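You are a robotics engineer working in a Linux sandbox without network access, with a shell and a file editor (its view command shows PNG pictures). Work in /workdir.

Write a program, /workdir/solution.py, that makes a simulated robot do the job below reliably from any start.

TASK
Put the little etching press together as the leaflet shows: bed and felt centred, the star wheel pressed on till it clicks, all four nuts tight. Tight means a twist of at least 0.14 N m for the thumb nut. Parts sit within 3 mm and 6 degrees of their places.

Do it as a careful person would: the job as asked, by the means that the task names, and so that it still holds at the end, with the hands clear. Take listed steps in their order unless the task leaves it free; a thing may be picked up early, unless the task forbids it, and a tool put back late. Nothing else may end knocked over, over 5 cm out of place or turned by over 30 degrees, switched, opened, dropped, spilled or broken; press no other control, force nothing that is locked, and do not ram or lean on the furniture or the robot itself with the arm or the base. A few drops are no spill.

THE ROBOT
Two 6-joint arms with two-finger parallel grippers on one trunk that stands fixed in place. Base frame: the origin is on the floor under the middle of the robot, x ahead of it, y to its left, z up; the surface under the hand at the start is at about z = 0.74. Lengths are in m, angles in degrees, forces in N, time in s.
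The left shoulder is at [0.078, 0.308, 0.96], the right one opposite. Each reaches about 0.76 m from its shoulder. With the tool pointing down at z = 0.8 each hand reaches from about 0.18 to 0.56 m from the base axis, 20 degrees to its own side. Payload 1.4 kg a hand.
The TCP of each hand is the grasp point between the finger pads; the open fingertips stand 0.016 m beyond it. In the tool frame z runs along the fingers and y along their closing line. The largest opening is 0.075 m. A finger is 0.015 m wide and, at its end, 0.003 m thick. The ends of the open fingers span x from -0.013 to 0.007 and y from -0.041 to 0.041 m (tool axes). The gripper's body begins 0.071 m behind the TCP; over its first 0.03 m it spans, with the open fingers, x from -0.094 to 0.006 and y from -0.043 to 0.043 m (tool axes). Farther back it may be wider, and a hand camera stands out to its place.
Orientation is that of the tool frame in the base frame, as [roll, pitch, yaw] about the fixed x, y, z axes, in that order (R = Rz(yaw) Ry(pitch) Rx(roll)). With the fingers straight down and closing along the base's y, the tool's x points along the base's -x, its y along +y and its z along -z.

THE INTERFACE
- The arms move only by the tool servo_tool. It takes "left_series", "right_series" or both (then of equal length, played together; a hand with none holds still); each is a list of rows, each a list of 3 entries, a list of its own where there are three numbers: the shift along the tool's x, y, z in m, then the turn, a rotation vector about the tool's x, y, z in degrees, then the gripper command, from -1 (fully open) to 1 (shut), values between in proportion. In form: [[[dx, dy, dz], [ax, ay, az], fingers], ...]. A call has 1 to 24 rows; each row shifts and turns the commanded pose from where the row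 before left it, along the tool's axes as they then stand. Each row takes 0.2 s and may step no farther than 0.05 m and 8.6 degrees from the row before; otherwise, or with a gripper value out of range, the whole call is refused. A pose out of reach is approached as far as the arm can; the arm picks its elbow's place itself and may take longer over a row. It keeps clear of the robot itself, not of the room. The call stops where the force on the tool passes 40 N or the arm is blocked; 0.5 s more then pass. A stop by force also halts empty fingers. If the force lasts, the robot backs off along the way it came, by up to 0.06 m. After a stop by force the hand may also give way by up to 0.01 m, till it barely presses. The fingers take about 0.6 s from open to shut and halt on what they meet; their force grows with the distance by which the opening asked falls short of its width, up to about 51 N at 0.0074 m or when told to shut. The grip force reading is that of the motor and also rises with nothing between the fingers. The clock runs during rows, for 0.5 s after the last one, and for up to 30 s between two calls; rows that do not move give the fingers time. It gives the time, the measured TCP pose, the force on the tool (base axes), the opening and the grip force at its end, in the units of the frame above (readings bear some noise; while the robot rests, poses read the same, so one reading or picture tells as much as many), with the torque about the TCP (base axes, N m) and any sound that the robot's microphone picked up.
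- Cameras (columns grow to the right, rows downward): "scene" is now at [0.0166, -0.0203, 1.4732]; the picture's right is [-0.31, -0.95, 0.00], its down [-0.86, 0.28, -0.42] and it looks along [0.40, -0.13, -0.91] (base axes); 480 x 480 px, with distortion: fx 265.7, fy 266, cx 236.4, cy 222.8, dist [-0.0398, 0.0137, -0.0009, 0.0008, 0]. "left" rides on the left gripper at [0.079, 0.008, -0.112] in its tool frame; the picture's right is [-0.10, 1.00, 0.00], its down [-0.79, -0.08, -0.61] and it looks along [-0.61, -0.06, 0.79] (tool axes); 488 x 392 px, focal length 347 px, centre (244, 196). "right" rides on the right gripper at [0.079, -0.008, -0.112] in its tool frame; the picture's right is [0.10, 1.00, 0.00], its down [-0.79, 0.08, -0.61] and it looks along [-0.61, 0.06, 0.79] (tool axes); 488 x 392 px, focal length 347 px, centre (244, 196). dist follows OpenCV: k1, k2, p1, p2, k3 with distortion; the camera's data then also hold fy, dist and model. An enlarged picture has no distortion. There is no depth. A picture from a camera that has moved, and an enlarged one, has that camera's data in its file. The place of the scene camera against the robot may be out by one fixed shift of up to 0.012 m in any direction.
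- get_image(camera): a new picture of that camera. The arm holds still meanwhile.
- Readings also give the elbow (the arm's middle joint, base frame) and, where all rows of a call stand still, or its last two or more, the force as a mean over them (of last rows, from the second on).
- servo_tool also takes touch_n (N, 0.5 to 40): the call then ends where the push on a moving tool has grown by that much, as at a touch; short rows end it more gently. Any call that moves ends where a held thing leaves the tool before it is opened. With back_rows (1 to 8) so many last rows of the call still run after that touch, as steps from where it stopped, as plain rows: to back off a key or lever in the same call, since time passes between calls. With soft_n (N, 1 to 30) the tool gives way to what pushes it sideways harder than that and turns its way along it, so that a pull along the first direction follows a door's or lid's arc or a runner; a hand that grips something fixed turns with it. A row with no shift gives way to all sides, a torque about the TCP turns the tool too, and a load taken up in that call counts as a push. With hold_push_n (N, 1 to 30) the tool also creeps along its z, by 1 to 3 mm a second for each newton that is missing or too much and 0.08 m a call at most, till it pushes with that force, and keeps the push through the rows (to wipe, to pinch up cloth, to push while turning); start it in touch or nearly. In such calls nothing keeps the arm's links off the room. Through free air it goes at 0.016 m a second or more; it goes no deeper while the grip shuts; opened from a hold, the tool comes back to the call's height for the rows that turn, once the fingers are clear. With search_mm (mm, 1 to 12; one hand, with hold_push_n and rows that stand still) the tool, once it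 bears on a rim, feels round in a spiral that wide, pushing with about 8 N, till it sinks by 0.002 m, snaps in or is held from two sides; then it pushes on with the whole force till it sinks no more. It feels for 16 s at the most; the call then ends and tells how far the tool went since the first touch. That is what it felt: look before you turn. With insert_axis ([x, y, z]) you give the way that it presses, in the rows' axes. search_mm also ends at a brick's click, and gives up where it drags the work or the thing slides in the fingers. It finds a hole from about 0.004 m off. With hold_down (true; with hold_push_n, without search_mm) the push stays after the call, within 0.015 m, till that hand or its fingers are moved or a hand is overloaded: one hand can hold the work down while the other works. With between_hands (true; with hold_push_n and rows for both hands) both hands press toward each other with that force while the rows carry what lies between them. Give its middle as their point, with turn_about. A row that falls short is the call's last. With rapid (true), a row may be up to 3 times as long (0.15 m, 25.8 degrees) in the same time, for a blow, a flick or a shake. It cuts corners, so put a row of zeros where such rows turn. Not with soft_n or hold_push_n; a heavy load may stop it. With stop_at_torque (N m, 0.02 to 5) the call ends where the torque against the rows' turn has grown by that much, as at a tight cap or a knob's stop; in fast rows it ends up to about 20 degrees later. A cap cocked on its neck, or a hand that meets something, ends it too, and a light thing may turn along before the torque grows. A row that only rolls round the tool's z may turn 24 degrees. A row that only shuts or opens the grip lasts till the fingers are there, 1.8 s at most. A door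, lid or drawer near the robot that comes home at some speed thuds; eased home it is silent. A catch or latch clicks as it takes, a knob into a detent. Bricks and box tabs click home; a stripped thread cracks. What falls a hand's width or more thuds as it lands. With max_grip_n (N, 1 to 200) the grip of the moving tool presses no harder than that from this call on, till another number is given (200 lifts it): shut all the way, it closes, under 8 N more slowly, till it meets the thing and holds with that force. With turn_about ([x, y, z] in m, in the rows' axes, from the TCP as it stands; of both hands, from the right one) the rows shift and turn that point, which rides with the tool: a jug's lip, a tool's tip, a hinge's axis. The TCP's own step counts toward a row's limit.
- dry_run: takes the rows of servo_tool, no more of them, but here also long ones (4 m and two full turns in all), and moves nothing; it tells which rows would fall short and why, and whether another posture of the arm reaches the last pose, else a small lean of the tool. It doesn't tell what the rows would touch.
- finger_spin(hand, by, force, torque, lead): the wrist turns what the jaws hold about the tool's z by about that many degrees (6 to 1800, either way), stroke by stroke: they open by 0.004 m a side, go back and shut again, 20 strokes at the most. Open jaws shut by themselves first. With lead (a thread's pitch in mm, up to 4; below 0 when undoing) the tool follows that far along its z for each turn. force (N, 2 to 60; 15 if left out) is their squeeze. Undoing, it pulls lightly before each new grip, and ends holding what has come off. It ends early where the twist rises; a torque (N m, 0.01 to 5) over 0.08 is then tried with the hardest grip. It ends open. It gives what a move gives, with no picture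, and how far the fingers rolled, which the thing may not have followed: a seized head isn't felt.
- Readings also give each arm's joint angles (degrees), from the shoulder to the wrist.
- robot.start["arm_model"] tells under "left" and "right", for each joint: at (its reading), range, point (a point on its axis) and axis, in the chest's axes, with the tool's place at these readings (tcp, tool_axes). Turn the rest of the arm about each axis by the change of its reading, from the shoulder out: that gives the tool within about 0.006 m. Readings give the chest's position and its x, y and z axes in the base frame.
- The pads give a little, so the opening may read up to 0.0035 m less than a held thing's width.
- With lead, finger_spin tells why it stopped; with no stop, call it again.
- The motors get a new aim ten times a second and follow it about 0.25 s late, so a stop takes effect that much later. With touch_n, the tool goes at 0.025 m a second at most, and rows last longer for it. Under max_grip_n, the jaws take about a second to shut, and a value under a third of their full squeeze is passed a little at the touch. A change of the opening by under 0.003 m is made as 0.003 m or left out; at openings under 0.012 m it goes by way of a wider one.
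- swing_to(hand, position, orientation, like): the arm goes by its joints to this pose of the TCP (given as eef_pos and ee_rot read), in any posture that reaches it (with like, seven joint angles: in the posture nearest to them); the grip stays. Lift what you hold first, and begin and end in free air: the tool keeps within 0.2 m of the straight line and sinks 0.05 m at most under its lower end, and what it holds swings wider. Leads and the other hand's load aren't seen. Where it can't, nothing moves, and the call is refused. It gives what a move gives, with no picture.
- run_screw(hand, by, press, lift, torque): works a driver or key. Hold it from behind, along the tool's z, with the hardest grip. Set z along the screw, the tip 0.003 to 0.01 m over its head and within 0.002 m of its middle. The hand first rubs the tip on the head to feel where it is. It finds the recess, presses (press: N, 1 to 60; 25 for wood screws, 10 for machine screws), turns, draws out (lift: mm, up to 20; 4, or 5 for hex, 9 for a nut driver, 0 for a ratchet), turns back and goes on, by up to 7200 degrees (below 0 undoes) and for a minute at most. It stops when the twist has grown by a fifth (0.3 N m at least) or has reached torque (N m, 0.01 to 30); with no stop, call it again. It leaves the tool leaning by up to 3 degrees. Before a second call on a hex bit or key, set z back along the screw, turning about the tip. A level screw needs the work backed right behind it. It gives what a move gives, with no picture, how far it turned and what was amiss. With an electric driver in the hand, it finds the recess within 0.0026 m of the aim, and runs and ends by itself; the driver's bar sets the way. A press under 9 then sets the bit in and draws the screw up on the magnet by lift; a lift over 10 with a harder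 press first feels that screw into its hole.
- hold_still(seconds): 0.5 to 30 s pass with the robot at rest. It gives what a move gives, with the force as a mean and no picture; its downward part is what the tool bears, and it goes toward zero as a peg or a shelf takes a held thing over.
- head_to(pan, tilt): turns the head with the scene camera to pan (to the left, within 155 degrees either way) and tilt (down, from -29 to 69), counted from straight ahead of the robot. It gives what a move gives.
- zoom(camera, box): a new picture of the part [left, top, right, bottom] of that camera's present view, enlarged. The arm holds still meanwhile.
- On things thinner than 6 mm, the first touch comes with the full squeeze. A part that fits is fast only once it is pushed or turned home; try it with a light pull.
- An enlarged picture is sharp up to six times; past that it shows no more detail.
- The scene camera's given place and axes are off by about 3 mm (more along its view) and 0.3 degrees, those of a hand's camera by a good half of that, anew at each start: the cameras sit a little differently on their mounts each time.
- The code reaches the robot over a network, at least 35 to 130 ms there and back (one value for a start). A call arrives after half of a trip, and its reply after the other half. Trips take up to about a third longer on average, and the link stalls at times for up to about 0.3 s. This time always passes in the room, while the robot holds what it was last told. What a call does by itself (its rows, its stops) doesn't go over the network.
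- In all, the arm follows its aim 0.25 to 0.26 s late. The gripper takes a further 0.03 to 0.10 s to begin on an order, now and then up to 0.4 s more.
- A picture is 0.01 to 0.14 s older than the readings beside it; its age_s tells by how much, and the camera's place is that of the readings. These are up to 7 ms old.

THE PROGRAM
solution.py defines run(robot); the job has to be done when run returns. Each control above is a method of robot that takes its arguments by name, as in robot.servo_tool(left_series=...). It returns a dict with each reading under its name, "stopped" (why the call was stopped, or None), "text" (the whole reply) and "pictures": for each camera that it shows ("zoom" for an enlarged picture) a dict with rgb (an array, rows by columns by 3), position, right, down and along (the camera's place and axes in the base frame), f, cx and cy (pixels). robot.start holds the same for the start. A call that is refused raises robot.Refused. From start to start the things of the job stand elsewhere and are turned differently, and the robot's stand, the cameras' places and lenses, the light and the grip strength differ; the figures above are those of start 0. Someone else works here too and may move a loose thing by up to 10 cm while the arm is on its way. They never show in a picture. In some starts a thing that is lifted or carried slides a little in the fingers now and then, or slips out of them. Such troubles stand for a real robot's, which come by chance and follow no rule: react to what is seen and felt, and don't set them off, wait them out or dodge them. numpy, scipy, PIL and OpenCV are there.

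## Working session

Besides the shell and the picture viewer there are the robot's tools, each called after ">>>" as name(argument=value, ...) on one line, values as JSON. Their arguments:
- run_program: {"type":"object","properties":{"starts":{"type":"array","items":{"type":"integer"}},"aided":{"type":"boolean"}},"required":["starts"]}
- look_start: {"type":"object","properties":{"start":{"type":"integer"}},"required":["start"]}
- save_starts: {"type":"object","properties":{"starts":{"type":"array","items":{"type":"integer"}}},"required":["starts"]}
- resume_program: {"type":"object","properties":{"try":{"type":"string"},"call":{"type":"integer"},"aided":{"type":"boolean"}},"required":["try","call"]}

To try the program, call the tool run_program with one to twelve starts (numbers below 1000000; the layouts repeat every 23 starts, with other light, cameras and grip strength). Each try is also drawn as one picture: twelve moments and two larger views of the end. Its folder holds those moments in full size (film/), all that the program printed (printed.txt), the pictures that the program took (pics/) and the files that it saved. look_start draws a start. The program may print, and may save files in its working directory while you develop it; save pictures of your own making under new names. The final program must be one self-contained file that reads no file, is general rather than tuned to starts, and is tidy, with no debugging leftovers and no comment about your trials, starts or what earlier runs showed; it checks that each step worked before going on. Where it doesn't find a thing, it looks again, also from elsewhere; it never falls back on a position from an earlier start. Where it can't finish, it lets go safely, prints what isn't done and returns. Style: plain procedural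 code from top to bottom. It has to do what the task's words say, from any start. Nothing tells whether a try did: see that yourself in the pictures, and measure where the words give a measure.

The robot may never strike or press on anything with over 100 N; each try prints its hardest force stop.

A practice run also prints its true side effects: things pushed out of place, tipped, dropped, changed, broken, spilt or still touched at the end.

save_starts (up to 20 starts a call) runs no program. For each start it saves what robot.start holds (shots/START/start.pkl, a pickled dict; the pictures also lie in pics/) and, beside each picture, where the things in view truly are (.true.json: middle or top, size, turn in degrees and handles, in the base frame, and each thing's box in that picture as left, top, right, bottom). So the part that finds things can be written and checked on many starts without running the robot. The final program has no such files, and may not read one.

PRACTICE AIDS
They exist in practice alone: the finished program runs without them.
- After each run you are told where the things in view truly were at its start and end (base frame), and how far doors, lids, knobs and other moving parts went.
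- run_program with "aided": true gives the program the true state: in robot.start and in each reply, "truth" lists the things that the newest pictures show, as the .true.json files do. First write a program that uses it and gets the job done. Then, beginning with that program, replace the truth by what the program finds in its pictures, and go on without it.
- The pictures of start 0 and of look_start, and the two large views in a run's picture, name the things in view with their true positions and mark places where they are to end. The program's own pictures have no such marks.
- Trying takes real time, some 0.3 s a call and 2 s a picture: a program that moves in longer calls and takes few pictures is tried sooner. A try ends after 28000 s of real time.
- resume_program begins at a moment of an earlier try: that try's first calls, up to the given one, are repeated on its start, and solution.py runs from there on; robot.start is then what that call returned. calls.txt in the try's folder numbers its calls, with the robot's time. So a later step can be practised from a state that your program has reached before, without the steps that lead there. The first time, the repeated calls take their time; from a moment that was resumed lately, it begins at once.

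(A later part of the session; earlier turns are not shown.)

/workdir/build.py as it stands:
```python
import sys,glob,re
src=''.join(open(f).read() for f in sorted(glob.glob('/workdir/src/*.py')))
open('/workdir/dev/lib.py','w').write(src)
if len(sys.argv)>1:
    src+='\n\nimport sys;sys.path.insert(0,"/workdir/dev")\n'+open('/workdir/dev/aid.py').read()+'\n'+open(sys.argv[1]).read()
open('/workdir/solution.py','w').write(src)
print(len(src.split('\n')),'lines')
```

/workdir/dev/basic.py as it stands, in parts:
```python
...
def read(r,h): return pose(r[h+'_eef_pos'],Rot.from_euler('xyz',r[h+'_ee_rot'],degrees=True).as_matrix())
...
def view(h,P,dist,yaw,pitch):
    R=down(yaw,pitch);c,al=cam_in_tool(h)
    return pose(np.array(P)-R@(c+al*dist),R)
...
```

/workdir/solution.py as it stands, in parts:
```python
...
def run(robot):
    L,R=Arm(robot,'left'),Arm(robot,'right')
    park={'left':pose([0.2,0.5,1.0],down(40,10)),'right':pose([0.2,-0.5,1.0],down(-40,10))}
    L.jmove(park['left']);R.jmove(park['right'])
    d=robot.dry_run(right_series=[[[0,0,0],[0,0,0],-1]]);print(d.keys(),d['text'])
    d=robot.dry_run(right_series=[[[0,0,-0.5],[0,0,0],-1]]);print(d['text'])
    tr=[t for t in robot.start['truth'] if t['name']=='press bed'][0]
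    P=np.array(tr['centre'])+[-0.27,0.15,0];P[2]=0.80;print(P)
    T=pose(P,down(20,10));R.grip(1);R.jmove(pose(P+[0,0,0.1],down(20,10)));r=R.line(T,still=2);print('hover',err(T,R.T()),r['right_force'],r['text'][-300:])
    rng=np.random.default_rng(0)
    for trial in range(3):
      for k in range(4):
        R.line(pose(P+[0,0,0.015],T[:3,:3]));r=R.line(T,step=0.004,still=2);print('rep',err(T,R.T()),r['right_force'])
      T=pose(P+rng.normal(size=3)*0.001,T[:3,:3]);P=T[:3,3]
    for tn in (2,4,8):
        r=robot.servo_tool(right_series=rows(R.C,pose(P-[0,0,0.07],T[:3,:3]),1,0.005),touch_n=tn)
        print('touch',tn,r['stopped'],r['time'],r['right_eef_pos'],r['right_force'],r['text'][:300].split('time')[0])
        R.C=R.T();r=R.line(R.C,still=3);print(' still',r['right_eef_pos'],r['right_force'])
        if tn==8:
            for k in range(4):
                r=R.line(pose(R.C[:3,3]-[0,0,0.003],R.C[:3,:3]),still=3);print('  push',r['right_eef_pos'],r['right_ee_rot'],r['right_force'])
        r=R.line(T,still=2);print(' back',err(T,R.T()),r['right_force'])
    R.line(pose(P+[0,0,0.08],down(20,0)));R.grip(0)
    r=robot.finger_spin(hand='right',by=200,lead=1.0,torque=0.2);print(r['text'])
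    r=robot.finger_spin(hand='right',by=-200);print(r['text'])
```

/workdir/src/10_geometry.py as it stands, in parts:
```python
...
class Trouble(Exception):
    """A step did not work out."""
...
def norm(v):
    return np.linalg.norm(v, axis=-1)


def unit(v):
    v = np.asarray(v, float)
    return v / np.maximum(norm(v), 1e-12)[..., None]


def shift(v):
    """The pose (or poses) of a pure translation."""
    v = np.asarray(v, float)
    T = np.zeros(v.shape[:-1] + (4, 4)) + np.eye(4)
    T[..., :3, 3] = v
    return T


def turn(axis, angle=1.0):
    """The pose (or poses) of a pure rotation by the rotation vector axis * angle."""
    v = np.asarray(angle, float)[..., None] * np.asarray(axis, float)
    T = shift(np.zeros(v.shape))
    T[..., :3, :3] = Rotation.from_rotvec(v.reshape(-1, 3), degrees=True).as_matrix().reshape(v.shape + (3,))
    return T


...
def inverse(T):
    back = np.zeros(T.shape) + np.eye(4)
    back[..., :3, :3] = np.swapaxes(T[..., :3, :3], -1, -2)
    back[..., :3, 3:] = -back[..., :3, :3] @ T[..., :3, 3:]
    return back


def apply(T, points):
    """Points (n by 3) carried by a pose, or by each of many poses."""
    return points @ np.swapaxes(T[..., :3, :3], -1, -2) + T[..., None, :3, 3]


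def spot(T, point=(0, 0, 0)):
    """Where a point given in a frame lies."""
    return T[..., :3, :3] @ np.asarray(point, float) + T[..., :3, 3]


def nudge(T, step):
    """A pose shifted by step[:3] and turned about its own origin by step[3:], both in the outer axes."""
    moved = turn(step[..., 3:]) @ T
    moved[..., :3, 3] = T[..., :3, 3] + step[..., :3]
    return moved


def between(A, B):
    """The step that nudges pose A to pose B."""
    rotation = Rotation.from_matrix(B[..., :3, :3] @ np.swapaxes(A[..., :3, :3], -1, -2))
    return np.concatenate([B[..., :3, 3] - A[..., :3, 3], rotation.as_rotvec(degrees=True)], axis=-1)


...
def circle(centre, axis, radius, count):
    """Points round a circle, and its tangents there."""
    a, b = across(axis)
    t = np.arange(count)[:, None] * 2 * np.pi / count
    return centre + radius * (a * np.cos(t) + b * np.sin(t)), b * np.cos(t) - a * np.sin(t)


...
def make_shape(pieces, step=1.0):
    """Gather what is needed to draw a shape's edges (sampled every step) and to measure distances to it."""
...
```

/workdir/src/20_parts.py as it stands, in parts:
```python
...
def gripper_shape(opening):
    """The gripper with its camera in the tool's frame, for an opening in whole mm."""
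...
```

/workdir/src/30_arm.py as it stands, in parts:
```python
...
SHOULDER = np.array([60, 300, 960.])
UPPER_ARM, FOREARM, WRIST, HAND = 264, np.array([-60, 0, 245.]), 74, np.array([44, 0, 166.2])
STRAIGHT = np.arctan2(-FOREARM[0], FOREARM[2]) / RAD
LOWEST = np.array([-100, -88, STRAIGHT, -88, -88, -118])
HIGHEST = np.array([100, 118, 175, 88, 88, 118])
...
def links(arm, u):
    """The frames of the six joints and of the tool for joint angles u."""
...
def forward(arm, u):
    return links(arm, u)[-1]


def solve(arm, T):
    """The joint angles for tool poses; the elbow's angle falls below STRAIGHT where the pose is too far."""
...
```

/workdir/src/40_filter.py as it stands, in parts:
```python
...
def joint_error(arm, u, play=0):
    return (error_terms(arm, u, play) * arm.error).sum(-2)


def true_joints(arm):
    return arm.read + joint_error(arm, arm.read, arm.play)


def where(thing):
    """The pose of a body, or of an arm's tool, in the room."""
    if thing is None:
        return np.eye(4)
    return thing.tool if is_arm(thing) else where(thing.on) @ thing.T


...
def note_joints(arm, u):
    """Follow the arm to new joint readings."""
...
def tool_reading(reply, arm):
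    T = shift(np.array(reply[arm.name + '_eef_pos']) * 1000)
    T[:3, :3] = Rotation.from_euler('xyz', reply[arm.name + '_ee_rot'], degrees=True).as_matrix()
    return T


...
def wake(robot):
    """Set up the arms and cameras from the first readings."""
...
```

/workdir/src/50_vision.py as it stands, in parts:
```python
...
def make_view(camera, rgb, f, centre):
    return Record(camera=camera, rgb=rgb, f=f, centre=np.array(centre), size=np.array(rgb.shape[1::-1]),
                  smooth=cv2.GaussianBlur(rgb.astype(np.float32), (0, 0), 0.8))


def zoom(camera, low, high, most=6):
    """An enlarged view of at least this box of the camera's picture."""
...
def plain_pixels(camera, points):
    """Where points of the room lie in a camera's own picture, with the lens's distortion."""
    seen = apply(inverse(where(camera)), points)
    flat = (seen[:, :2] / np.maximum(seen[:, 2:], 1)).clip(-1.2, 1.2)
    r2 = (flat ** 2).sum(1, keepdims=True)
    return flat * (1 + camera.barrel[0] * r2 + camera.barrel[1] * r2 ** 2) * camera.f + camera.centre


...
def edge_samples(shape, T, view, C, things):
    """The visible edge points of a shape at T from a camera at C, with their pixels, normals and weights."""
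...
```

```bash
cd /workdir && cat >> src/30_arm.py <<'E'


LIMBS = [(1, make_shape([rod([0, 0, -60], [0, 0, UPPER_ARM + 30], 48)], 50)),
         (2, make_shape([rod([-50, 0, -20], FOREARM + 30 * Z, 48)], 50)),
         (3, make_shape([rod([-25, 0, -30], [-25, 0, WRIST + 25], 52)], 50))]


def limbs(arm, u):
    """The shapes of the upper arm, forearm and wrist, with their poses."""
    frames = links(arm, u)
    return [(shape, frames[j]) for j, shape in LIMBS]
E
cat > src/60_motion.py <<'E'


# ---------------------------------------------------------------- room to move

TRUNK = make_shape([box(-80, 70, -420, 420, 700, 900), rod([0, 0, 900], [0, 0, 1500], 55)]
                   + [rod([60, 300 * s, 860], [60, 300 * s, 1010], 72) for s in SIGNS], 50)


def other(arm):
    return world.arms[arm is world.arms[0]]


def obstacles(arm, without=()):
    """The shapes and poses of all that an arm has to keep clear of, but for the table."""
    bodies = [part for part in world.parts if part.found and part.on is not arm] + world.boards + world.fixtures
    things = [(body.shape, where(body)) for body in bodies if not any(body is left_out for left_out in without)]
    second = other(arm)
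    things += [(gripper_shape(round(second.opening)), second.tool)] + limbs(second, true_joints(second))
    return things + [(TRUNK, np.eye(4))]


def apart(shape, poses, second, T, most):
    """How far a shape at each of the poses is from a second shape at T, up to most."""
    result = np.full(len(poses), float(most))
    M = inverse(T) @ poses
    centres = spot(M, (shape.low + shape.high) / 2)
    outside = np.maximum(second.low - centres, centres - second.high).clip(0)
    near = np.flatnonzero(norm(outside) < norm(shape.high - shape.low) / 2 + most)
    for batch in np.array_split(near, len(near) // 200 + 1) if len(near) else ():
        result[batch] = np.minimum(gap(second, apply(M[batch], shape.corners), most).min(1),
                                   gap(shape, apply(inverse(M[batch]), second.probes), most).min(1))
    return result


def clearance(shape, poses, things, most=15):
    """How far a shape at each of the poses is from the table and from the things, up to most."""
    result = np.minimum(apply(poses, shape.corners)[..., 2].min(1) - TABLE, most)
    for second, T in things:
        alive = np.flatnonzero(result > -3)
        result[alive] = np.minimum(result[alive], apart(shape, poses[alive], second, T, most))
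    return result


def leeway(arm, tools):
    """How many degrees the joints keep from their ends at these poses of the tool."""
    u = solve(arm, tools)
    straight = u[..., 2] - STRAIGHT - 4
    u = u - joint_error(arm, u)
    return np.minimum(np.minimum(u - LOWEST, HIGHEST - u).min(-1), np.minimum(straight, u[..., 2] - STRAIGHT - 4))


def room_along(arm, joints, most=25):
    """The clearance of the gripper, of what it holds and of the wrist at each of the joint angles."""
    tools, things = forward(arm, joints), obstacles(arm)
    room = clearance(gripper_shape(round(max(arm.opening, opening_of(arm.fingers)))), tools, things, most)
    if arm.load:
        room = np.minimum(room, clearance(arm.load.shape, tools @ arm.load.T, things, most))
    for shape, poses in limbs(arm, joints)[1:]:
        room = np.minimum(room, clearance(shape, poses, things[-5:-1], most))
    return room


def joint_line(arm, a, b):
    """Joint angles from a to b in steps that each fit a row."""
    travel = norm(np.diff(spot(forward(arm, np.linspace(a, b, 7))), axis=0)).max() * 6
    count = int(max(travel / 22, np.abs(b - a)[[0, 4, 5]].sum() / 7.5, np.abs(b - a).max() / 7.5)) + 1
    return np.linspace(a, b, count + 1)[1:]


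def raised(arm, tool, height):
    """Joint angles for about this pose but higher up, leaning outward and drawn in as far as that needs."""
    out = unit((spot(tool) - SHOULDER * [1, arm.side, 1]) * [1, 1, 0])
    options = np.array([nudge(tool, np.r_[height * Z - back * out, np.cross(out, Z) * lean])
                        for back, lean in sorted(itertools.product((0, 15, 30, 60, 90), (0, 6, 12, 20, 30)), key=sum)])
    good = np.flatnonzero(leeway(arm, options) > 3)
    return solve(arm, options[good[0]]) if len(good) else None


def route(arm, goal):
    """Joint angles along a free way from where the arm is to a pose of the tool."""
    start, end = true_joints(arm), solve(arm, goal)
    wanted = min(22.0, max(6.0, 0.4 * norm(spot(goal) - spot(arm.tool))))
    at_ends = room_along(arm, np.array([start, end])) - 0.5

    def shortfall(vias):
        stops = [start] + [via for via in vias if via is not None] + [end]
        joints = np.concatenate([joint_line(arm, a, b) for a, b in zip(stops, stops[1:])])
        tips = spot(forward(arm, joints))
        needed = np.minimum(wanted, np.minimum(at_ends[0] + 0.3 * norm(tips - spot(arm.tool)),
                                               at_ends[1] + 0.3 * norm(tips - spot(goal))))
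        room = room_along(arm, joints)
        return (needed - room).max() + 100 * (room.min() < min(1, at_ends.min())), joints

    top = max(spot(arm.tool)[2], spot(goal)[2])
    plans = [[]] + [[raised(arm, T, up + level * (top - spot(T)[2])) for T in (arm.tool, goal)]
                    for up, level in ((30, 0), (30, 1), (70, 1), (120, 1), (170, 1))]
    dice = np.random.default_rng(0)
    for _ in range(30):
        ups = [raised(arm, T, dice.uniform(20, 170)) for T in (arm.tool, goal)]
        middle = (start + end) / 2 + dice.normal(size=6) * [12, 12, 12, 12, 12, 20] - [0, 20, 0, 0, 0, 0]
        plans.append([ups[0], middle.clip(LOWEST + 8, HIGHEST - 8), ups[1]])
    best = (np.inf, None)
    for vias in plans:
        best = min(best, shortfall(vias), key=lambda tried: tried[0])
        if best[0] <= 0:
            break
    if best[0] > 10:
        raise Trouble(f'no free way for the {arm.name} arm')
    return best[1]


# ---------------------------------------------------------------- moving

def opening_of(fingers):
    return (1 - fingers) / 2 * WIDEST


def note_reply(reply):
    for arm in world.arms:
        note_joints(arm, solve(arm, tool_reading(reply, arm)))
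        arm.opening = reply[arm.name + '_opening'] * 1000
        arm.force = np.array(reply.get(arm.name + '_mean force', reply[arm.name + '_force']))
    return reply


def row_between(A, B, fingers):
    step = between(np.eye(4), inverse(A) @ B)
    return [(step[:3] / 1000).tolist(), step[3:].tolist(), float(fingers)]


def servo(aims, **options):
    """Send arms (aims holds pairs of an arm and poses, as the robot reads them) on; say if they were stopped."""
    for first in range(0, len(aims[0][1]), 24):
        paths = [(arm, [arm.aim] + list(poses[first:first + 24])) for arm, poses in aims]
        series = {arm.name + '_series': [row_between(A, B, arm.fingers) for A, B in zip(path, path[1:])]
                  for arm, path in paths}
        reply = world.robot.servo_tool(**series, **options)
        stopped = reply['stopped'] or ('fell short' if 'short' in reply['text'] else None)
        for arm, path in paths:
            if not stopped and len(path) > 5:
                for u in solve(arm, np.array(path[1:-3])) + arm.read - solve(arm, arm.aim):
                    note_joints(arm, u)
            arm.aim = tool_reading(reply, arm) if stopped or 'hold_push_n' in options else path[-1]
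        world.reply = note_reply(reply)
        if stopped:
            return stopped
    return None


def aims_for(arm, joints):
    """The poses to send so that the joints truly come to these angles."""
    play = np.clip(arm.play + (joints[-1] - joints[max(0, len(joints) - 4)]) / PLAY, -1, 1) if len(joints) > 1 else \
        np.clip(arm.play + (joints[-1] - true_joints(arm)) / PLAY, -1, 1)
    return forward(arm, joints - joint_error(arm, joints, play))


def in_rows(arm, poses):
    """The poses with as many in between as the size of a row calls for."""
    result = [arm.aim]
    for T in poses:
        A, step = result[-1], between(result[-1], T)
        count = int(max(norm(step[:3]) / 45, norm(step[3:]) / 8.4)) + 1
        result += list(nudge(A, step * np.arange(1, count + 1)[:, None] / count))
    return result[1:]


def travel(arm, goal):
    """Bring the tool to a pose by a free way."""
    for _ in range(3):
        poses = in_rows(arm, aims_for(arm, route(arm, goal)))
        stopped = servo([(arm, poses + poses[-1:])])
        if not stopped:
            arm.aim = nudge(arm.aim, 0.3 * between(arm.aim, forward(arm, arm.read)))
            return
    raise Trouble(f'the {arm.name} arm was held up: {stopped}')


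def line_of(arm, goal, step):
    """The poses to send for a straight move to goal; they keep the present lead of the aim over the arm."""
    way = between(arm.tool, goal)
    count = int(max(norm(way[:3]) / step, norm(way[3:]) / min(step, 6))) + 1
    joints = solve(arm, nudge(arm.tool, way * np.arange(1, count + 1)[:, None] / count))
    return in_rows(arm, nudge(aims_for(arm, joints), between(forward(arm, arm.read), arm.aim)))


def slide(arm, goal, step=10.0, **options):
    """Move the tool straight to a pose, by so many mm a row; say if it was stopped."""
    poses = line_of(arm, goal, step)
    return servo([(arm, poses + poses[-1:])], **options)


def steer(arm, goal, within=0.6, tries=4):
    """Make small moves until the tool is at a pose, as far as the joint readings can tell."""
    for _ in range(tries):
        miss = between(arm.tool, goal)
        if norm(miss[:3]) < within and norm(miss[3:]) < 2 * within:
            break
        slide(arm, goal)


def set_fingers(arm, opening, **options):
    arm.fingers = float(np.clip(1 - 2 * opening / WIDEST, -1, 1))
    return servo([(arm, [arm.aim])], **options)


def pointing(heading, pitch=0.0):
    """The tool pointing down with its camera behind it, then leaning ahead by pitch and turned to a heading."""
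    return turn(Z, heading) @ turn(Y, 180 - pitch)


def park(arm):
    """Take an arm out of the way, to its own side."""
    goal = shift([200, 500 * arm.side, 1010]) @ pointing(40 * arm.side, 10)
    if norm(spot(arm.tool) - spot(goal)) > 30:
        travel(arm, goal)
E
cat > dev/aid.py <<'E'
import pickle,time,os
np.set_printoptions(precision=2,suppress=True,linewidth=200)
NAMES={'press base':'base','side cheek':'cheek','guide roller':'guide','long drive roller':'drive','star wheel':'wheel','press bed':'bed','press felt':'felt','black top roller':'top','pressure block':'block','bridge bar':'bridge','thumb nut':'nut'}
def draw(view,shape,T,things=(),k=1.0,img=None,col=(255,0,255)):
    if img is None: img=cv2.resize(view.rgb,None,fx=k,fy=k,interpolation=cv2.INTER_CUBIC)
    for u,v in edge_samples(shape,T,view,where(view.camera),things).uv*k-0.5: cv2.circle(img,(int(u*16),int(v*16)),8,col,-1,cv2.LINE_AA,4)
    return img
def sheet(ims,f,cols=2):
    h=max(i.shape[0] for i in ims);w=max(i.shape[1] for i in ims);M=np.zeros((h*((len(ims)+cols-1)//cols),w*cols,3),np.uint8)
    for k,i in enumerate(ims): M[k//cols*h:k//cols*h+i.shape[0],k%cols*w:k%cols*w+i.shape[1]]=i
    cv2.imwrite(f,M[...,::-1])
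E
cat > dev/x_capture.py <<'E'
def run(robot):
    wake(robot)
    for arm in world.arms:
        park(arm)
    cam=world.scene
    pts=np.array([[x,y,z] for x in (220,850) for y in (-680,0,640) for z in (740,860)],float)
    uv=plain_pixels(cam,pts);lo,hi=uv.min(0).clip(0,480),uv.max(0).clip(0,480);print(lo,hi)
    out=[];truth=[]
    for u in np.arange(lo[0],hi[0],88):
        for v in np.arange(lo[1],hi[1],88):
            g=np.array([[x,y,z] for x in range(220,851,30) for y in range(-680,641,30) for z in (740,860)],float)
            q=plain_pixels(cam,g)
            if not ((q>[u,v])&(q<[u+88,v+88])).all(1).any(): continue
            a=np.minimum([u,v],480-96.)
            r=robot.zoom(camera='scene',box=[*a,*(a+96)]);out.append(r['pictures']['zoom']);truth.append(r.get('truth'))
    st=dict(robot.start);
    pickle.dump((st,out,truth,world.reply,robot.get_image(camera='scene')),open('cap.pkl','wb'));print(len(out))
E
python3 build.py dev/x_capture.py && cd dev && python3 - <<'E'
from lib import *
import pickle,time
s=pickle.load(open('/workdir/shots/0/start.pkl','rb'))
class R: start=s
wake(R)
for arm in world.arms:
    print(arm.read, np.abs(forward(arm,arm.read)-arm.aim).max(), arm.camera.T.round(3))
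    t=time.time();j=route(arm,shift([200, 500 * arm.side, 1010]) @ pointing(40 * arm.side, 10));print(len(j),time.time()-t,len(in_rows(arm,aims_for(arm,j))))
print({k:(len(v.points),len(v.probes),len(v.planes)) for k,v in SHAPES.items()},len(gripper_shape(30).corners),len(gripper_shape(30).planes))
E
```

```text
980 lines
[ 25.12401181   5.3161446  102.58679772  72.60939409  -0.56348504
  24.52332506] 1.7053025658242404e-13 [[-9.80000e-02 -7.87000e-01 -6.09000e-01  7.87010e+01]
 [ 9.95000e-01 -7.80000e-02 -6.00000e-02  7.89600e+00]
 [-0.00000e+00 -6.12000e-01  7.91000e-01 -1.11907e+02]
 [ 0.00000e+00  0.00000e+00  0.00000e+00  1.00000e+00]]
6 0.25151658058166504 6
[15.87041365 12.97111674 92.70227896 74.00122724 -0.42910457 15.37075941] 1.1368683772161603e-13 [[ 9.70000e-02 -7.87000e-01 -6.09000e-01  7.93850e+01]
 [ 9.95000e-01  7.60000e-02  6.00000e-02 -7.22900e+00]
 [-0.00000e+00 -6.12000e-01  7.91000e-01 -1.11745e+02]
 [ 0.00000e+00  0.00000e+00  0.00000e+00  1.00000e+00]]
17 0.23613739013671875 17
{'base': (1880, 1224, 124), 'cheek': (1106, 334, 20), 'guide': (164, 132, 30), 'drive': (390, 294, 50), 'wheel': (290, 288, 174), 'bed': (708, 220, 6), 'felt': (528, 168, 6), 'top': (340, 264, 42), 'block': (792, 140, 18), 'bridge': (500, 92, 6), 'nut': (512, 84, 14)} 112 110
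```

>>> run_program(starts=[0,3,7,10,12,14,16,13], aided=true)

```text
start 0: the program ran to its end; ended at 8 s after 18 calls; force stops 0; side effects: none; picture: runs/009_start0/film.png
truly, at the start (base frame, m): press base middle [0.382, -0.159, 0.817], turned -4.0 degrees; side cheek middle [0.555, 0.17, 0.805], turned -90.0 degrees; pressure block middle [0.381, 0.218, 0.763], turned 144.0 degrees; bridge bar middle [0.475, 0.17, 0.762], turned -90.0 degrees; guide roller middle [0.4, 0.08, 0.756], turned -90.0 degrees; side cheek middle [0.555, 0.06, 0.805], turned -90.0 degrees; pressure block middle [0.295, 0.095, 0.763], turned -94.0 degrees; bridge bar middle [0.475, 0.06, 0.762], turned -90.0 degrees; guide roller middle [0.4, 0.028, 0.756], turned -90.0 degrees; long drive roller middle [0.38, -0.327, 0.764], turned -93.0 degrees; black top roller middle [0.389, -0.389, 0.764], turned -93.0 degrees; press bed middle [0.56, -0.415, 0.762], turned -93.0 degrees; press felt middle [0.476, -0.441, 0.759], turned -93.0 degrees; star wheel middle [0.321, -0.507, 0.765], turned 99.0 degrees; thumb nut middle [0.297, 0.223, 0.756], turned 25.0 degrees; thumb nut middle [0.295, 0.171, 0.756], turned -135.0 degrees
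truly, at the end (base frame, m): press base middle [0.382, -0.159, 0.817], turned -4.0 degrees; side cheek middle [0.555, 0.17, 0.805], turned -90.0 degrees; pressure block middle [0.381, 0.218, 0.763], turned 144.0 degrees; bridge bar middle [0.475, 0.17, 0.762], turned -90.0 degrees; guide roller middle [0.4, 0.08, 0.756], turned -90.0 degrees; side cheek middle [0.555, 0.06, 0.805], turned -90.0 degrees; pressure block middle [0.295, 0.095, 0.763], turned -94.0 degrees; bridge bar middle [0.475, 0.06, 0.762], turned -90.0 degrees; guide roller middle [0.4, 0.028, 0.756], turned -90.0 degrees; long drive roller middle [0.38, -0.327, 0.764], turned -93.0 degrees; black top roller middle [0.389, -0.389, 0.764], turned -93.0 degrees; press bed middle [0.56, -0.415, 0.762], turned -93.0 degrees; press felt middle [0.476, -0.441, 0.759], turned -93.0 degrees; star wheel middle [0.321, -0.507, 0.765], turned 99.0 degrees; thumb nut middle [0.297, 0.223, 0.756], turned 25.0 degrees; thumb nut middle [0.295, 0.171, 0.756], turned -135.0 degrees
[ 0.  51.2] [439.77 348.63]
15

start 3: the program ran to its end; ended at 11 s after 22 calls; force stops 0; side effects: none; picture: runs/009_start3/film.png
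truly, at the start (base frame, m): press base middle [0.511, 0.103, 0.817], turned -76.0 degrees; side cheek middle [0.655, 0.42, 0.805], turned -90.0 degrees; pressure block middle [0.507, 0.426, 0.763], turned -23.0 degrees; bridge bar middle [0.575, 0.42, 0.762], turned -90.0 degrees; guide roller middle [0.5, 0.33, 0.756], turned -90.0 degrees; side cheek middle [0.655, 0.31, 0.805], turned -90.0 degrees; pressure block middle [0.36, 0.406, 0.751], turned -105.0 degrees; bridge bar middle [0.575, 0.31, 0.762], turned -90.0 degrees; guide roller middle [0.5, 0.278, 0.756], turned -90.0 degrees; long drive roller middle [0.464, -0.073, 0.764], turned -92.0 degrees; press bed middle [0.646, -0.157, 0.762], turned -92.0 degrees; press felt middle [0.563, -0.185, 0.759], turned -92.0 degrees; star wheel middle [0.452, -0.222, 0.765], turned -47.0 degrees; thumb nut middle [0.484, 0.494, 0.751], turned 176.0 degrees; thumb nut middle [0.38, 0.492, 0.752], turned -126.0 degrees; thumb nut middle [0.466, 0.447, 0.756], turned -1.0 degrees
truly, at the end (base frame, m): press base middle [0.511, 0.103, 0.817], turned -76.0 degrees; side cheek middle [0.655, 0.42, 0.805], turned -90.0 degrees; pressure block middle [0.507, 0.426, 0.763], turned -23.0 degrees; bridge bar middle [0.575, 0.42, 0.762], turned -90.0 degrees; guide roller middle [0.5, 0.33, 0.756], turned -90.0 degrees; side cheek middle [0.655, 0.31, 0.805], turned -90.0 degrees; pressure block middle [0.36, 0.406, 0.751], turned -105.0 degrees; bridge bar middle [0.575, 0.31, 0.762], turned -90.0 degrees; guide roller middle [0.5, 0.278, 0.756], turned -90.0 degrees; long drive roller middle [0.464, -0.073, 0.764], turned -92.0 degrees; black top roller middle [0.474, -0.135, 0.764], turned -92.0 degrees; press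 bed middle [0.646, -0.157, 0.762], turned -92.0 degrees; press felt middle [0.563, -0.185, 0.759], turned -92.0 degrees; star wheel middle [0.452, -0.222, 0.765], turned -47.0 degrees; thumb nut middle [0.484, 0.494, 0.751], turned 176.0 degrees; thumb nut middle [0.38, 0.492, 0.752], turned -126.0 degrees
[ 15.12 100.35] [480.  363.5]
18

start 7: the program ran to its end; ended at 9 s after 18 calls; force stops 0; side effects: none; picture: runs/009_start7/film.png
truly, at the start (base frame, m): press base middle [0.507, -0.112, 0.817], turned 97.0 degrees; side cheek middle [0.605, 0.22, 0.805], turned -90.0 degrees; pressure block middle [0.445, 0.25, 0.763], turned -90.0 degrees; bridge bar middle [0.525, 0.22, 0.762], turned -90.0 degrees; guide roller middle [0.45, 0.13, 0.756], turned -90.0 degrees; side cheek middle [0.605, 0.11, 0.805], turned -90.0 degrees; pressure block middle [0.305, 0.07, 0.75], turned 173.0 degrees; bridge bar middle [0.525, 0.11, 0.762], turned -90.0 degrees; guide roller middle [0.45, 0.078, 0.756], turned -90.0 degrees; long drive roller middle [0.402, -0.288, 0.764], turned -88.0 degrees; black top roller middle [0.416, -0.35, 0.764], turned -88.0 degrees; press bed middle [0.588, -0.361, 0.762], turned -88.0 degrees; press felt middle [0.507, -0.394, 0.759], turned -88.0 degrees; star wheel middle [0.399, -0.438, 0.765], turned -43.0 degrees; thumb nut middle [0.382, 0.271, 0.756], turned -114.0 degrees; thumb nut middle [0.443, 0.195, 0.756], turned 133.0 degrees
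truly, at the end (base frame, m): press base middle [0.507, -0.112, 0.817], turned 97.0 degrees; side cheek middle [0.605, 0.22, 0.805], turned -90.0 degrees; pressure block middle [0.445, 0.25, 0.763], turned -90.0 degrees; bridge bar middle [0.525, 0.22, 0.762], turned -90.0 degrees; guide roller middle [0.45, 0.13, 0.756], turned -90.0 degrees; side cheek middle [0.605, 0.11, 0.805], turned -90.0 degrees; pressure block middle [0.305, 0.07, 0.75], turned 173.0 degrees; bridge bar middle [0.525, 0.11, 0.762], turned -90.0 degrees; guide roller middle [0.45, 0.078, 0.756], turned -90.0 degrees; long drive roller middle [0.402, -0.288, 0.764], turned -88.0 degrees; black top roller middle [0.416, -0.35, 0.764], turned -88.0 degrees; press bed middle [0.588, -0.361, 0.762], turned -88.0 degrees; press felt middle [0.507, -0.394, 0.759], turned -88.0 degrees; star wheel middle [0.399, -0.438, 0.765], turned -43.0 degrees; thumb nut middle [0.382, 0.271, 0.756], turned -114.0 degrees; thumb nut middle [0.443, 0.195, 0.756], turned 133.0 degrees
[  0.   108.46] [445.99 345.72]
15

start 10: the program ran to its end; ended at 9 s after 20 calls; force stops 0; side effects: none; picture: runs/009_start10/film.png
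truly, at the start (base frame, m): press base middle [0.542, -0.053, 0.817], turned -102.0 degrees; side cheek middle [0.655, 0.27, 0.805], turned -90.0 degrees; pressure block middle [0.505, 0.31, 0.763], turned -103.0 degrees; bridge bar middle [0.549, 0.301, 0.757], turned -113.0 degrees; guide roller middle [0.5, 0.18, 0.756], turned -90.0 degrees; side cheek middle [0.655, 0.16, 0.805], turned -90.0 degrees; pressure block middle [0.515, 0.221, 0.763], turned -2.0 degrees; bridge bar middle [0.575, 0.16, 0.762], turned -90.0 degrees; guide roller middle [0.5, 0.128, 0.756], turned -90.0 degrees; long drive roller middle [0.468, -0.236, 0.764], turned -90.0 degrees; black top roller middle [0.48, -0.298, 0.764], turned -90.0 degrees; press bed middle [0.652, -0.315, 0.762], turned -90.0 degrees; press felt middle [0.57, -0.345, 0.759], turned -90.0 degrees; star wheel middle [0.46, -0.385, 0.765], turned -45.0 degrees; thumb nut middle [0.402, 0.33, 0.756], turned -66.0 degrees; thumb nut middle [0.453, 0.226, 0.756], turned 177.0 degrees
truly, at the end (base frame, m): press base middle [0.542, -0.053, 0.817], turned -102.0 degrees; side cheek middle [0.655, 0.27, 0.805], turned -90.0 degrees; pressure block middle [0.505, 0.31, 0.763], turned -103.0 degrees; bridge bar middle [0.549, 0.301, 0.757], turned -113.0 degrees; guide roller middle [0.5, 0.18, 0.756], turned -90.0 degrees; side cheek middle [0.655, 0.16, 0.805], turned -90.0 degrees; pressure block middle [0.515, 0.221, 0.763], turned -2.0 degrees; bridge bar middle [0.575, 0.16, 0.762], turned -90.0 degrees; guide roller middle [0.5, 0.128, 0.756], turned -90.0 degrees; long drive roller middle [0.468, -0.236, 0.764], turned -90.0 degrees; black top roller middle [0.48, -0.298, 0.764], turned -90.0 degrees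; press bed middle [0.652, -0.315, 0.762], turned -90.0 degrees; press felt middle [0.57, -0.345, 0.759], turned -90.0 degrees; star wheel middle [0.46, -0.385, 0.765], turned -45.0 degrees; thumb nut middle [0.402, 0.33, 0.756], turned -66.0 degrees; thumb nut middle [0.453, 0.226, 0.756], turned 177.0 degrees
[  0.   113.76] [480.   349.77]
17

start 12: the program ran to its end; ended at 12 s after 16 calls; force stops 0; side effects: none; picture: runs/009_start12/film.png
truly, at the start (base frame, m): press base middle [0.456, -0.107, 0.817], turned -142.0 degrees; side cheek middle [0.555, 0.22, 0.805], turned -90.0 degrees; pressure block middle [0.375, 0.274, 0.763], turned 28.0 degrees; bridge bar middle [0.475, 0.22, 0.762], turned -90.0 degrees; guide roller middle [0.4, 0.13, 0.756], turned -90.0 degrees; side cheek middle [0.555, 0.11, 0.805], turned -90.0 degrees; pressure block middle [0.395, 0.19, 0.763], turned -90.0 degrees; bridge bar middle [0.284, 0.159, 0.753], turned -177.0 degrees; guide roller middle [0.4, 0.078, 0.756], turned -90.0 degrees; long drive roller middle [0.366, -0.282, 0.764], turned -91.0 degrees; black top roller middle [0.376, -0.344, 0.764], turned -91.0 degrees; press bed middle [0.547, -0.365, 0.762], turned -91.0 degrees; press felt middle [0.464, -0.394, 0.759], turned -91.0 degrees; star wheel middle [0.319, -0.434, 0.765], turned 94.0 degrees; thumb nut middle [0.438, 0.17, 0.756], turned 129.0 degrees; thumb nut middle [0.304, 0.265, 0.756], turned -98.0 degrees
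truly, at the end (base frame, m): press base middle [0.456, -0.107, 0.817], turned -142.0 degrees; side cheek middle [0.555, 0.22, 0.805], turned -90.0 degrees; pressure block middle [0.375, 0.274, 0.763], turned 28.0 degrees; bridge bar middle [0.475, 0.22, 0.762], turned -90.0 degrees; guide roller middle [0.4, 0.13, 0.756], turned -90.0 degrees; side cheek middle [0.555, 0.11, 0.805], turned -90.0 degrees; pressure block middle [0.395, 0.19, 0.763], turned -90.0 degrees; bridge bar middle [0.284, 0.159, 0.753], turned -177.0 degrees; guide roller middle [0.4, 0.078, 0.756], turned -90.0 degrees; long drive roller middle [0.366, -0.282, 0.764], turned -91.0 degrees; black top roller middle [0.376, -0.344, 0.764], turned -91.0 degrees; press bed middle [0.547, -0.365, 0.762], turned -91.0 degrees; press felt middle [0.464, -0.394, 0.759], turned -91.0 degrees; star wheel middle [0.319, -0.434, 0.765], turned 94.0 degrees; thumb nut middle [0.438, 0.17, 0.756], turned 129.0 degrees; thumb nut middle [0.304, 0.265, 0.756], turned -98.0 degrees
[  0.   110.37] [405.33 325.46]
12

start 14: the program ran to its end; ended at 11 s after 14 calls; force stops 0; side effects: none; picture: runs/009_start14/film.png
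truly, at the start (base frame, m): press base middle [0.572, -0.06, 0.817], turned -155.0 degrees; side cheek middle [0.655, 0.27, 0.805], turned -90.0 degrees; pressure block middle [0.5, 0.273, 0.763], turned -103.0 degrees; bridge bar middle [0.574, 0.294, 0.761], turned -150.0 degrees; guide roller middle [0.5, 0.18, 0.756], turned -90.0 degrees; side cheek middle [0.655, 0.16, 0.805], turned -90.0 degrees; pressure block middle [0.382, 0.235, 0.754], turned -177.0 degrees; bridge bar middle [0.575, 0.16, 0.762], turned -90.0 degrees; guide roller middle [0.5, 0.128, 0.756], turned -90.0 degrees; long drive roller middle [0.46, -0.234, 0.764], turned -88.0 degrees; black top roller middle [0.473, -0.296, 0.764], turned -88.0 degrees; press bed middle [0.646, -0.308, 0.762], turned -88.0 degrees; press felt middle [0.564, -0.341, 0.759], turned -88.0 degrees; star wheel middle [0.456, -0.384, 0.765], turned -43.0 degrees; thumb nut middle [0.396, 0.294, 0.756], turned -8.0 degrees; thumb nut middle [0.446, 0.227, 0.756], turned -121.0 degrees
truly, at the end (base frame, m): press base middle [0.572, -0.06, 0.817], turned -155.0 degrees; side cheek middle [0.655, 0.27, 0.805], turned -90.0 degrees; pressure block middle [0.5, 0.273, 0.763], turned -103.0 degrees; bridge bar middle [0.574, 0.294, 0.761], turned -150.0 degrees; guide roller middle [0.5, 0.18, 0.756], turned -90.0 degrees; side cheek middle [0.655, 0.16, 0.805], turned -90.0 degrees; pressure block middle [0.382, 0.235, 0.754], turned -177.0 degrees; bridge bar middle [0.575, 0.16, 0.762], turned -90.0 degrees; guide roller middle [0.5, 0.128, 0.756], turned -90.0 degrees; long drive roller middle [0.46, -0.234, 0.764], turned -88.0 degrees; black top roller middle [0.473, -0.296, 0.764], turned -88.0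 degrees; press bed middle [0.646, -0.308, 0.762], turned -88.0 degrees; press felt middle [0.564, -0.341, 0.759], turned -88.0 degrees; star wheel middle [0.456, -0.384, 0.765], turned -43.0 degrees; thumb nut middle [0.396, 0.294, 0.756], turned -8.0 degrees; thumb nut middle [0.446, 0.227, 0.756], turned -121.0 degrees
[  0.34 159.57] [452.21 329.1 ]
11

start 16: the program ran to its end; ended at 11 s after 22 calls; force stops 0; side effects: none; picture: runs/009_start16/film.png
truly, at the start (base frame, m): press base middle [0.548, 0.049, 0.817], turned 7.0 degrees; side cheek middle [0.705, 0.32, 0.805], turned -90.0 degrees; pressure block middle [0.564, 0.341, 0.763], turned -100.0 degrees; bridge bar middle [0.606, 0.331, 0.758], turned -85.0 degrees; guide roller middle [0.55, 0.23, 0.756], turned -90.0 degrees; side cheek middle [0.705, 0.21, 0.805], turned -90.0 degrees; pressure block middle [0.513, 0.28, 0.763], turned -79.0 degrees; bridge bar middle [0.625, 0.21, 0.762], turned -90.0 degrees; guide roller middle [0.55, 0.178, 0.756], turned -90.0 degrees; long drive roller middle [0.522, -0.181, 0.764], turned -91.0 degrees; press bed middle [0.704, -0.264, 0.762], turned -91.0 degrees; press felt middle [0.621, -0.292, 0.759], turned -91.0 degrees; star wheel middle [0.495, -0.342, 0.765], turned -101.0 degrees; thumb nut middle [0.426, 0.339, 0.752], turned -84.0 degrees; thumb nut middle [0.468, 0.294, 0.756], turned -90.0 degrees; thumb nut middle [0.431, 0.224, 0.749], turned 11.0 degrees
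truly, at the end (base frame, m): press base middle [0.548, 0.049, 0.817], turned 7.0 degrees; side cheek middle [0.705, 0.32, 0.805], turned -90.0 degrees; pressure block middle [0.564, 0.341, 0.763], turned -100.0 degrees; bridge bar middle [0.606, 0.331, 0.758], turned -85.0 degrees; guide roller middle [0.55, 0.23, 0.756], turned -90.0 degrees; side cheek middle [0.705, 0.21, 0.805], turned -90.0 degrees; pressure block middle [0.513, 0.28, 0.763], turned -79.0 degrees; bridge bar middle [0.625, 0.21, 0.762], turned -90.0 degrees; guide roller middle [0.55, 0.178, 0.756], turned -90.0 degrees; long drive roller middle [0.522, -0.181, 0.764], turned -91.0 degrees; black top roller middle [0.532, -0.243, 0.764], turned -91.0 degrees; press bed middle [0.704, -0.264, 0.762], turned -91.0 degrees; press felt middle [0.621, -0.292, 0.759], turned -91.0 degrees; star wheel middle [0.495, -0.342, 0.765], turned -101.0 degrees; thumb nut middle [0.426, 0.339, 0.752], turned -84.0 degrees; thumb nut middle [0.468, 0.294, 0.756], turned -90.0 degrees
[  0.   121.54] [480.   319.01]
18

start 13: the program ran to its end; ended at 9 s after 17 calls; force stops 0; side effects: none; picture: runs/009_start13/film.png
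truly, at the start (base frame, m): press base middle [0.534, -0.055, 0.817], turned -80.0 degrees; side cheek middle [0.595, 0.27, 0.805], turned -87.0 degrees; pressure block middle [0.434, 0.291, 0.763], turned -87.0 degrees; bridge bar middle [0.515, 0.265, 0.762], turned -87.0 degrees; guide roller middle [0.445, 0.172, 0.756], turned -87.0 degrees; side cheek middle [0.601, 0.16, 0.805], turned -87.0 degrees; pressure block middle [0.347, 0.165, 0.763], turned 135.0 degrees; bridge bar middle [0.505, 0.342, 0.745], turned -178.0 degrees; guide roller middle [0.448, 0.12, 0.756], turned -87.0 degrees; long drive roller middle [0.407, -0.229, 0.764], turned -92.0 degrees; black top roller middle [0.416, -0.292, 0.764], turned -92.0 degrees; press bed middle [0.588, -0.315, 0.762], turned -92.0 degrees; press felt middle [0.505, -0.342, 0.759], turned -92.0 degrees; star wheel middle [0.394, -0.378, 0.765], turned -47.0 degrees; thumb nut middle [0.45, 0.236, 0.756], turned 56.0 degrees; thumb nut middle [0.394, 0.308, 0.756], turned -174.0 degrees
truly, at the end (base frame, m): press base middle [0.534, -0.055, 0.817], turned -80.0 degrees; side cheek middle [0.595, 0.27, 0.805], turned -87.0 degrees; pressure block middle [0.434, 0.291, 0.763], turned -87.0 degrees; bridge bar middle [0.515, 0.265, 0.762], turned -87.0 degrees; guide roller middle [0.445, 0.172, 0.756], turned -87.0 degrees; side cheek middle [0.601, 0.16, 0.805], turned -87.0 degrees; pressure block middle [0.347, 0.165, 0.763], turned 135.0 degrees; bridge bar middle [0.505, 0.342, 0.745], turned -178.0 degrees; guide roller middle [0.448, 0.12, 0.756], turned -87.0 degrees; long drive roller middle [0.407, -0.229, 0.764], turned -92.0 degrees; black top roller middle [0.416, -0.292, 0.764],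 turned -92.0 degrees; press bed middle [0.588, -0.315, 0.762], turned -92.0 degrees; press felt middle [0.505, -0.342, 0.759], turned -92.0 degrees; star wheel middle [0.394, -0.378, 0.765], turned -47.0 degrees; thumb nut middle [0.45, 0.236, 0.756], turned 56.0 degrees; thumb nut middle [0.394, 0.308, 0.756], turned -174.0 degrees
[  0.   161.45] [468.72 356.77]
14
```

```bash
cd /workdir/dev && cat > off.py <<'E'
from lib import *
exec(open('/workdir/dev/aid.py').read())
import lib
def reset():
    world.cov=np.zeros((0,0))
    for k in ('bodies','parts','fixtures','boards','arms'): setattr(world,k,[])
    world.base=None
def load(s,run='009'):
    st,tiles,truth,reply,wide=pickle.load(open(f'/workdir/runs/{run}_start{s}/cap.pkl','rb'))
    reset()
    class R: start=st
    wake(R);note_reply(reply)
    T={}
    for tl in truth:
        for t in tl or []: T[(t['name'],tuple(t['centre']))]=t
    return tiles,list(T.values()),wide
def mosaic(tiles,f=1200):
    spans=np.array([[(np.array(c)-[t['cx'],t['cy']])/t['f']*f for c in ([0,0],t['rgb'].shape[1::-1])] for t in tiles])
    low=np.floor(spans[:,0].min(0));size=np.ceil(spans[:,1].max(0)-low).astype(int)
    rgb=np.zeros((size[1],size[0],3),np.uint8)
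    for t,(a,b) in zip(tiles,spans-low):
        k=f/t['f'];i,j=np.ceil(a+2).astype(int),np.floor(b-2).astype(int)
        M=np.array([[k,0,0],[0,k,0]]);M[:,2]=a-i+0.5*k-0.5
        rgb[i[1]:j[1],i[0]:j[0]]=cv2.warpAffine(t['rgb'],M,tuple(map(int,j-i)),flags=cv2.INTER_CUBIC,borderMode=cv2.BORDER_REPLICATE)
    return make_view(world.scene,rgb,f,-low)
if __name__=='__main__':
    ims=[]
    for s in (3,16):
        tiles,truth,wide=load(s);v=mosaic(tiles);print(v.size,[round(t['f']) for t in tiles],[t['name'] for t in truth]);ims.append(cv2.resize(v.rgb,None,fx=.65,fy=.65,interpolation=cv2.INTER_AREA))
    sheet(ims,'/tmp/a.png',1)
E
python3 off.py
```

```text
[2103 1236] [1301, 1305, 1293, 1336, 1342, 1326, 1353, 1360, 1340, 1339, 1345, 1328, 1309, 1312, 1301, 1305, 1308, 1297] ['press base', 'side cheek', 'pressure block', 'bridge bar', 'guide roller', 'side cheek', 'pressure block', 'bridge bar', 'guide roller', 'long drive roller', 'press bed', 'press felt', 'star wheel', 'thumb nut', 'thumb nut', 'thumb nut', 'black top roller']
[2234 1273] [1263, 1262, 1254, 1297, 1297, 1278, 1321, 1321, 1294, 1312, 1312, 1286, 1280, 1279, 1269, 1272, 1270, 1265] ['press base', 'side cheek', 'pressure block', 'bridge bar', 'guide roller', 'side cheek', 'pressure block', 'bridge bar', 'guide roller', 'long drive roller', 'press bed', 'press felt', 'star wheel', 'thumb nut', 'thumb nut', 'thumb nut', 'black top roller']
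```

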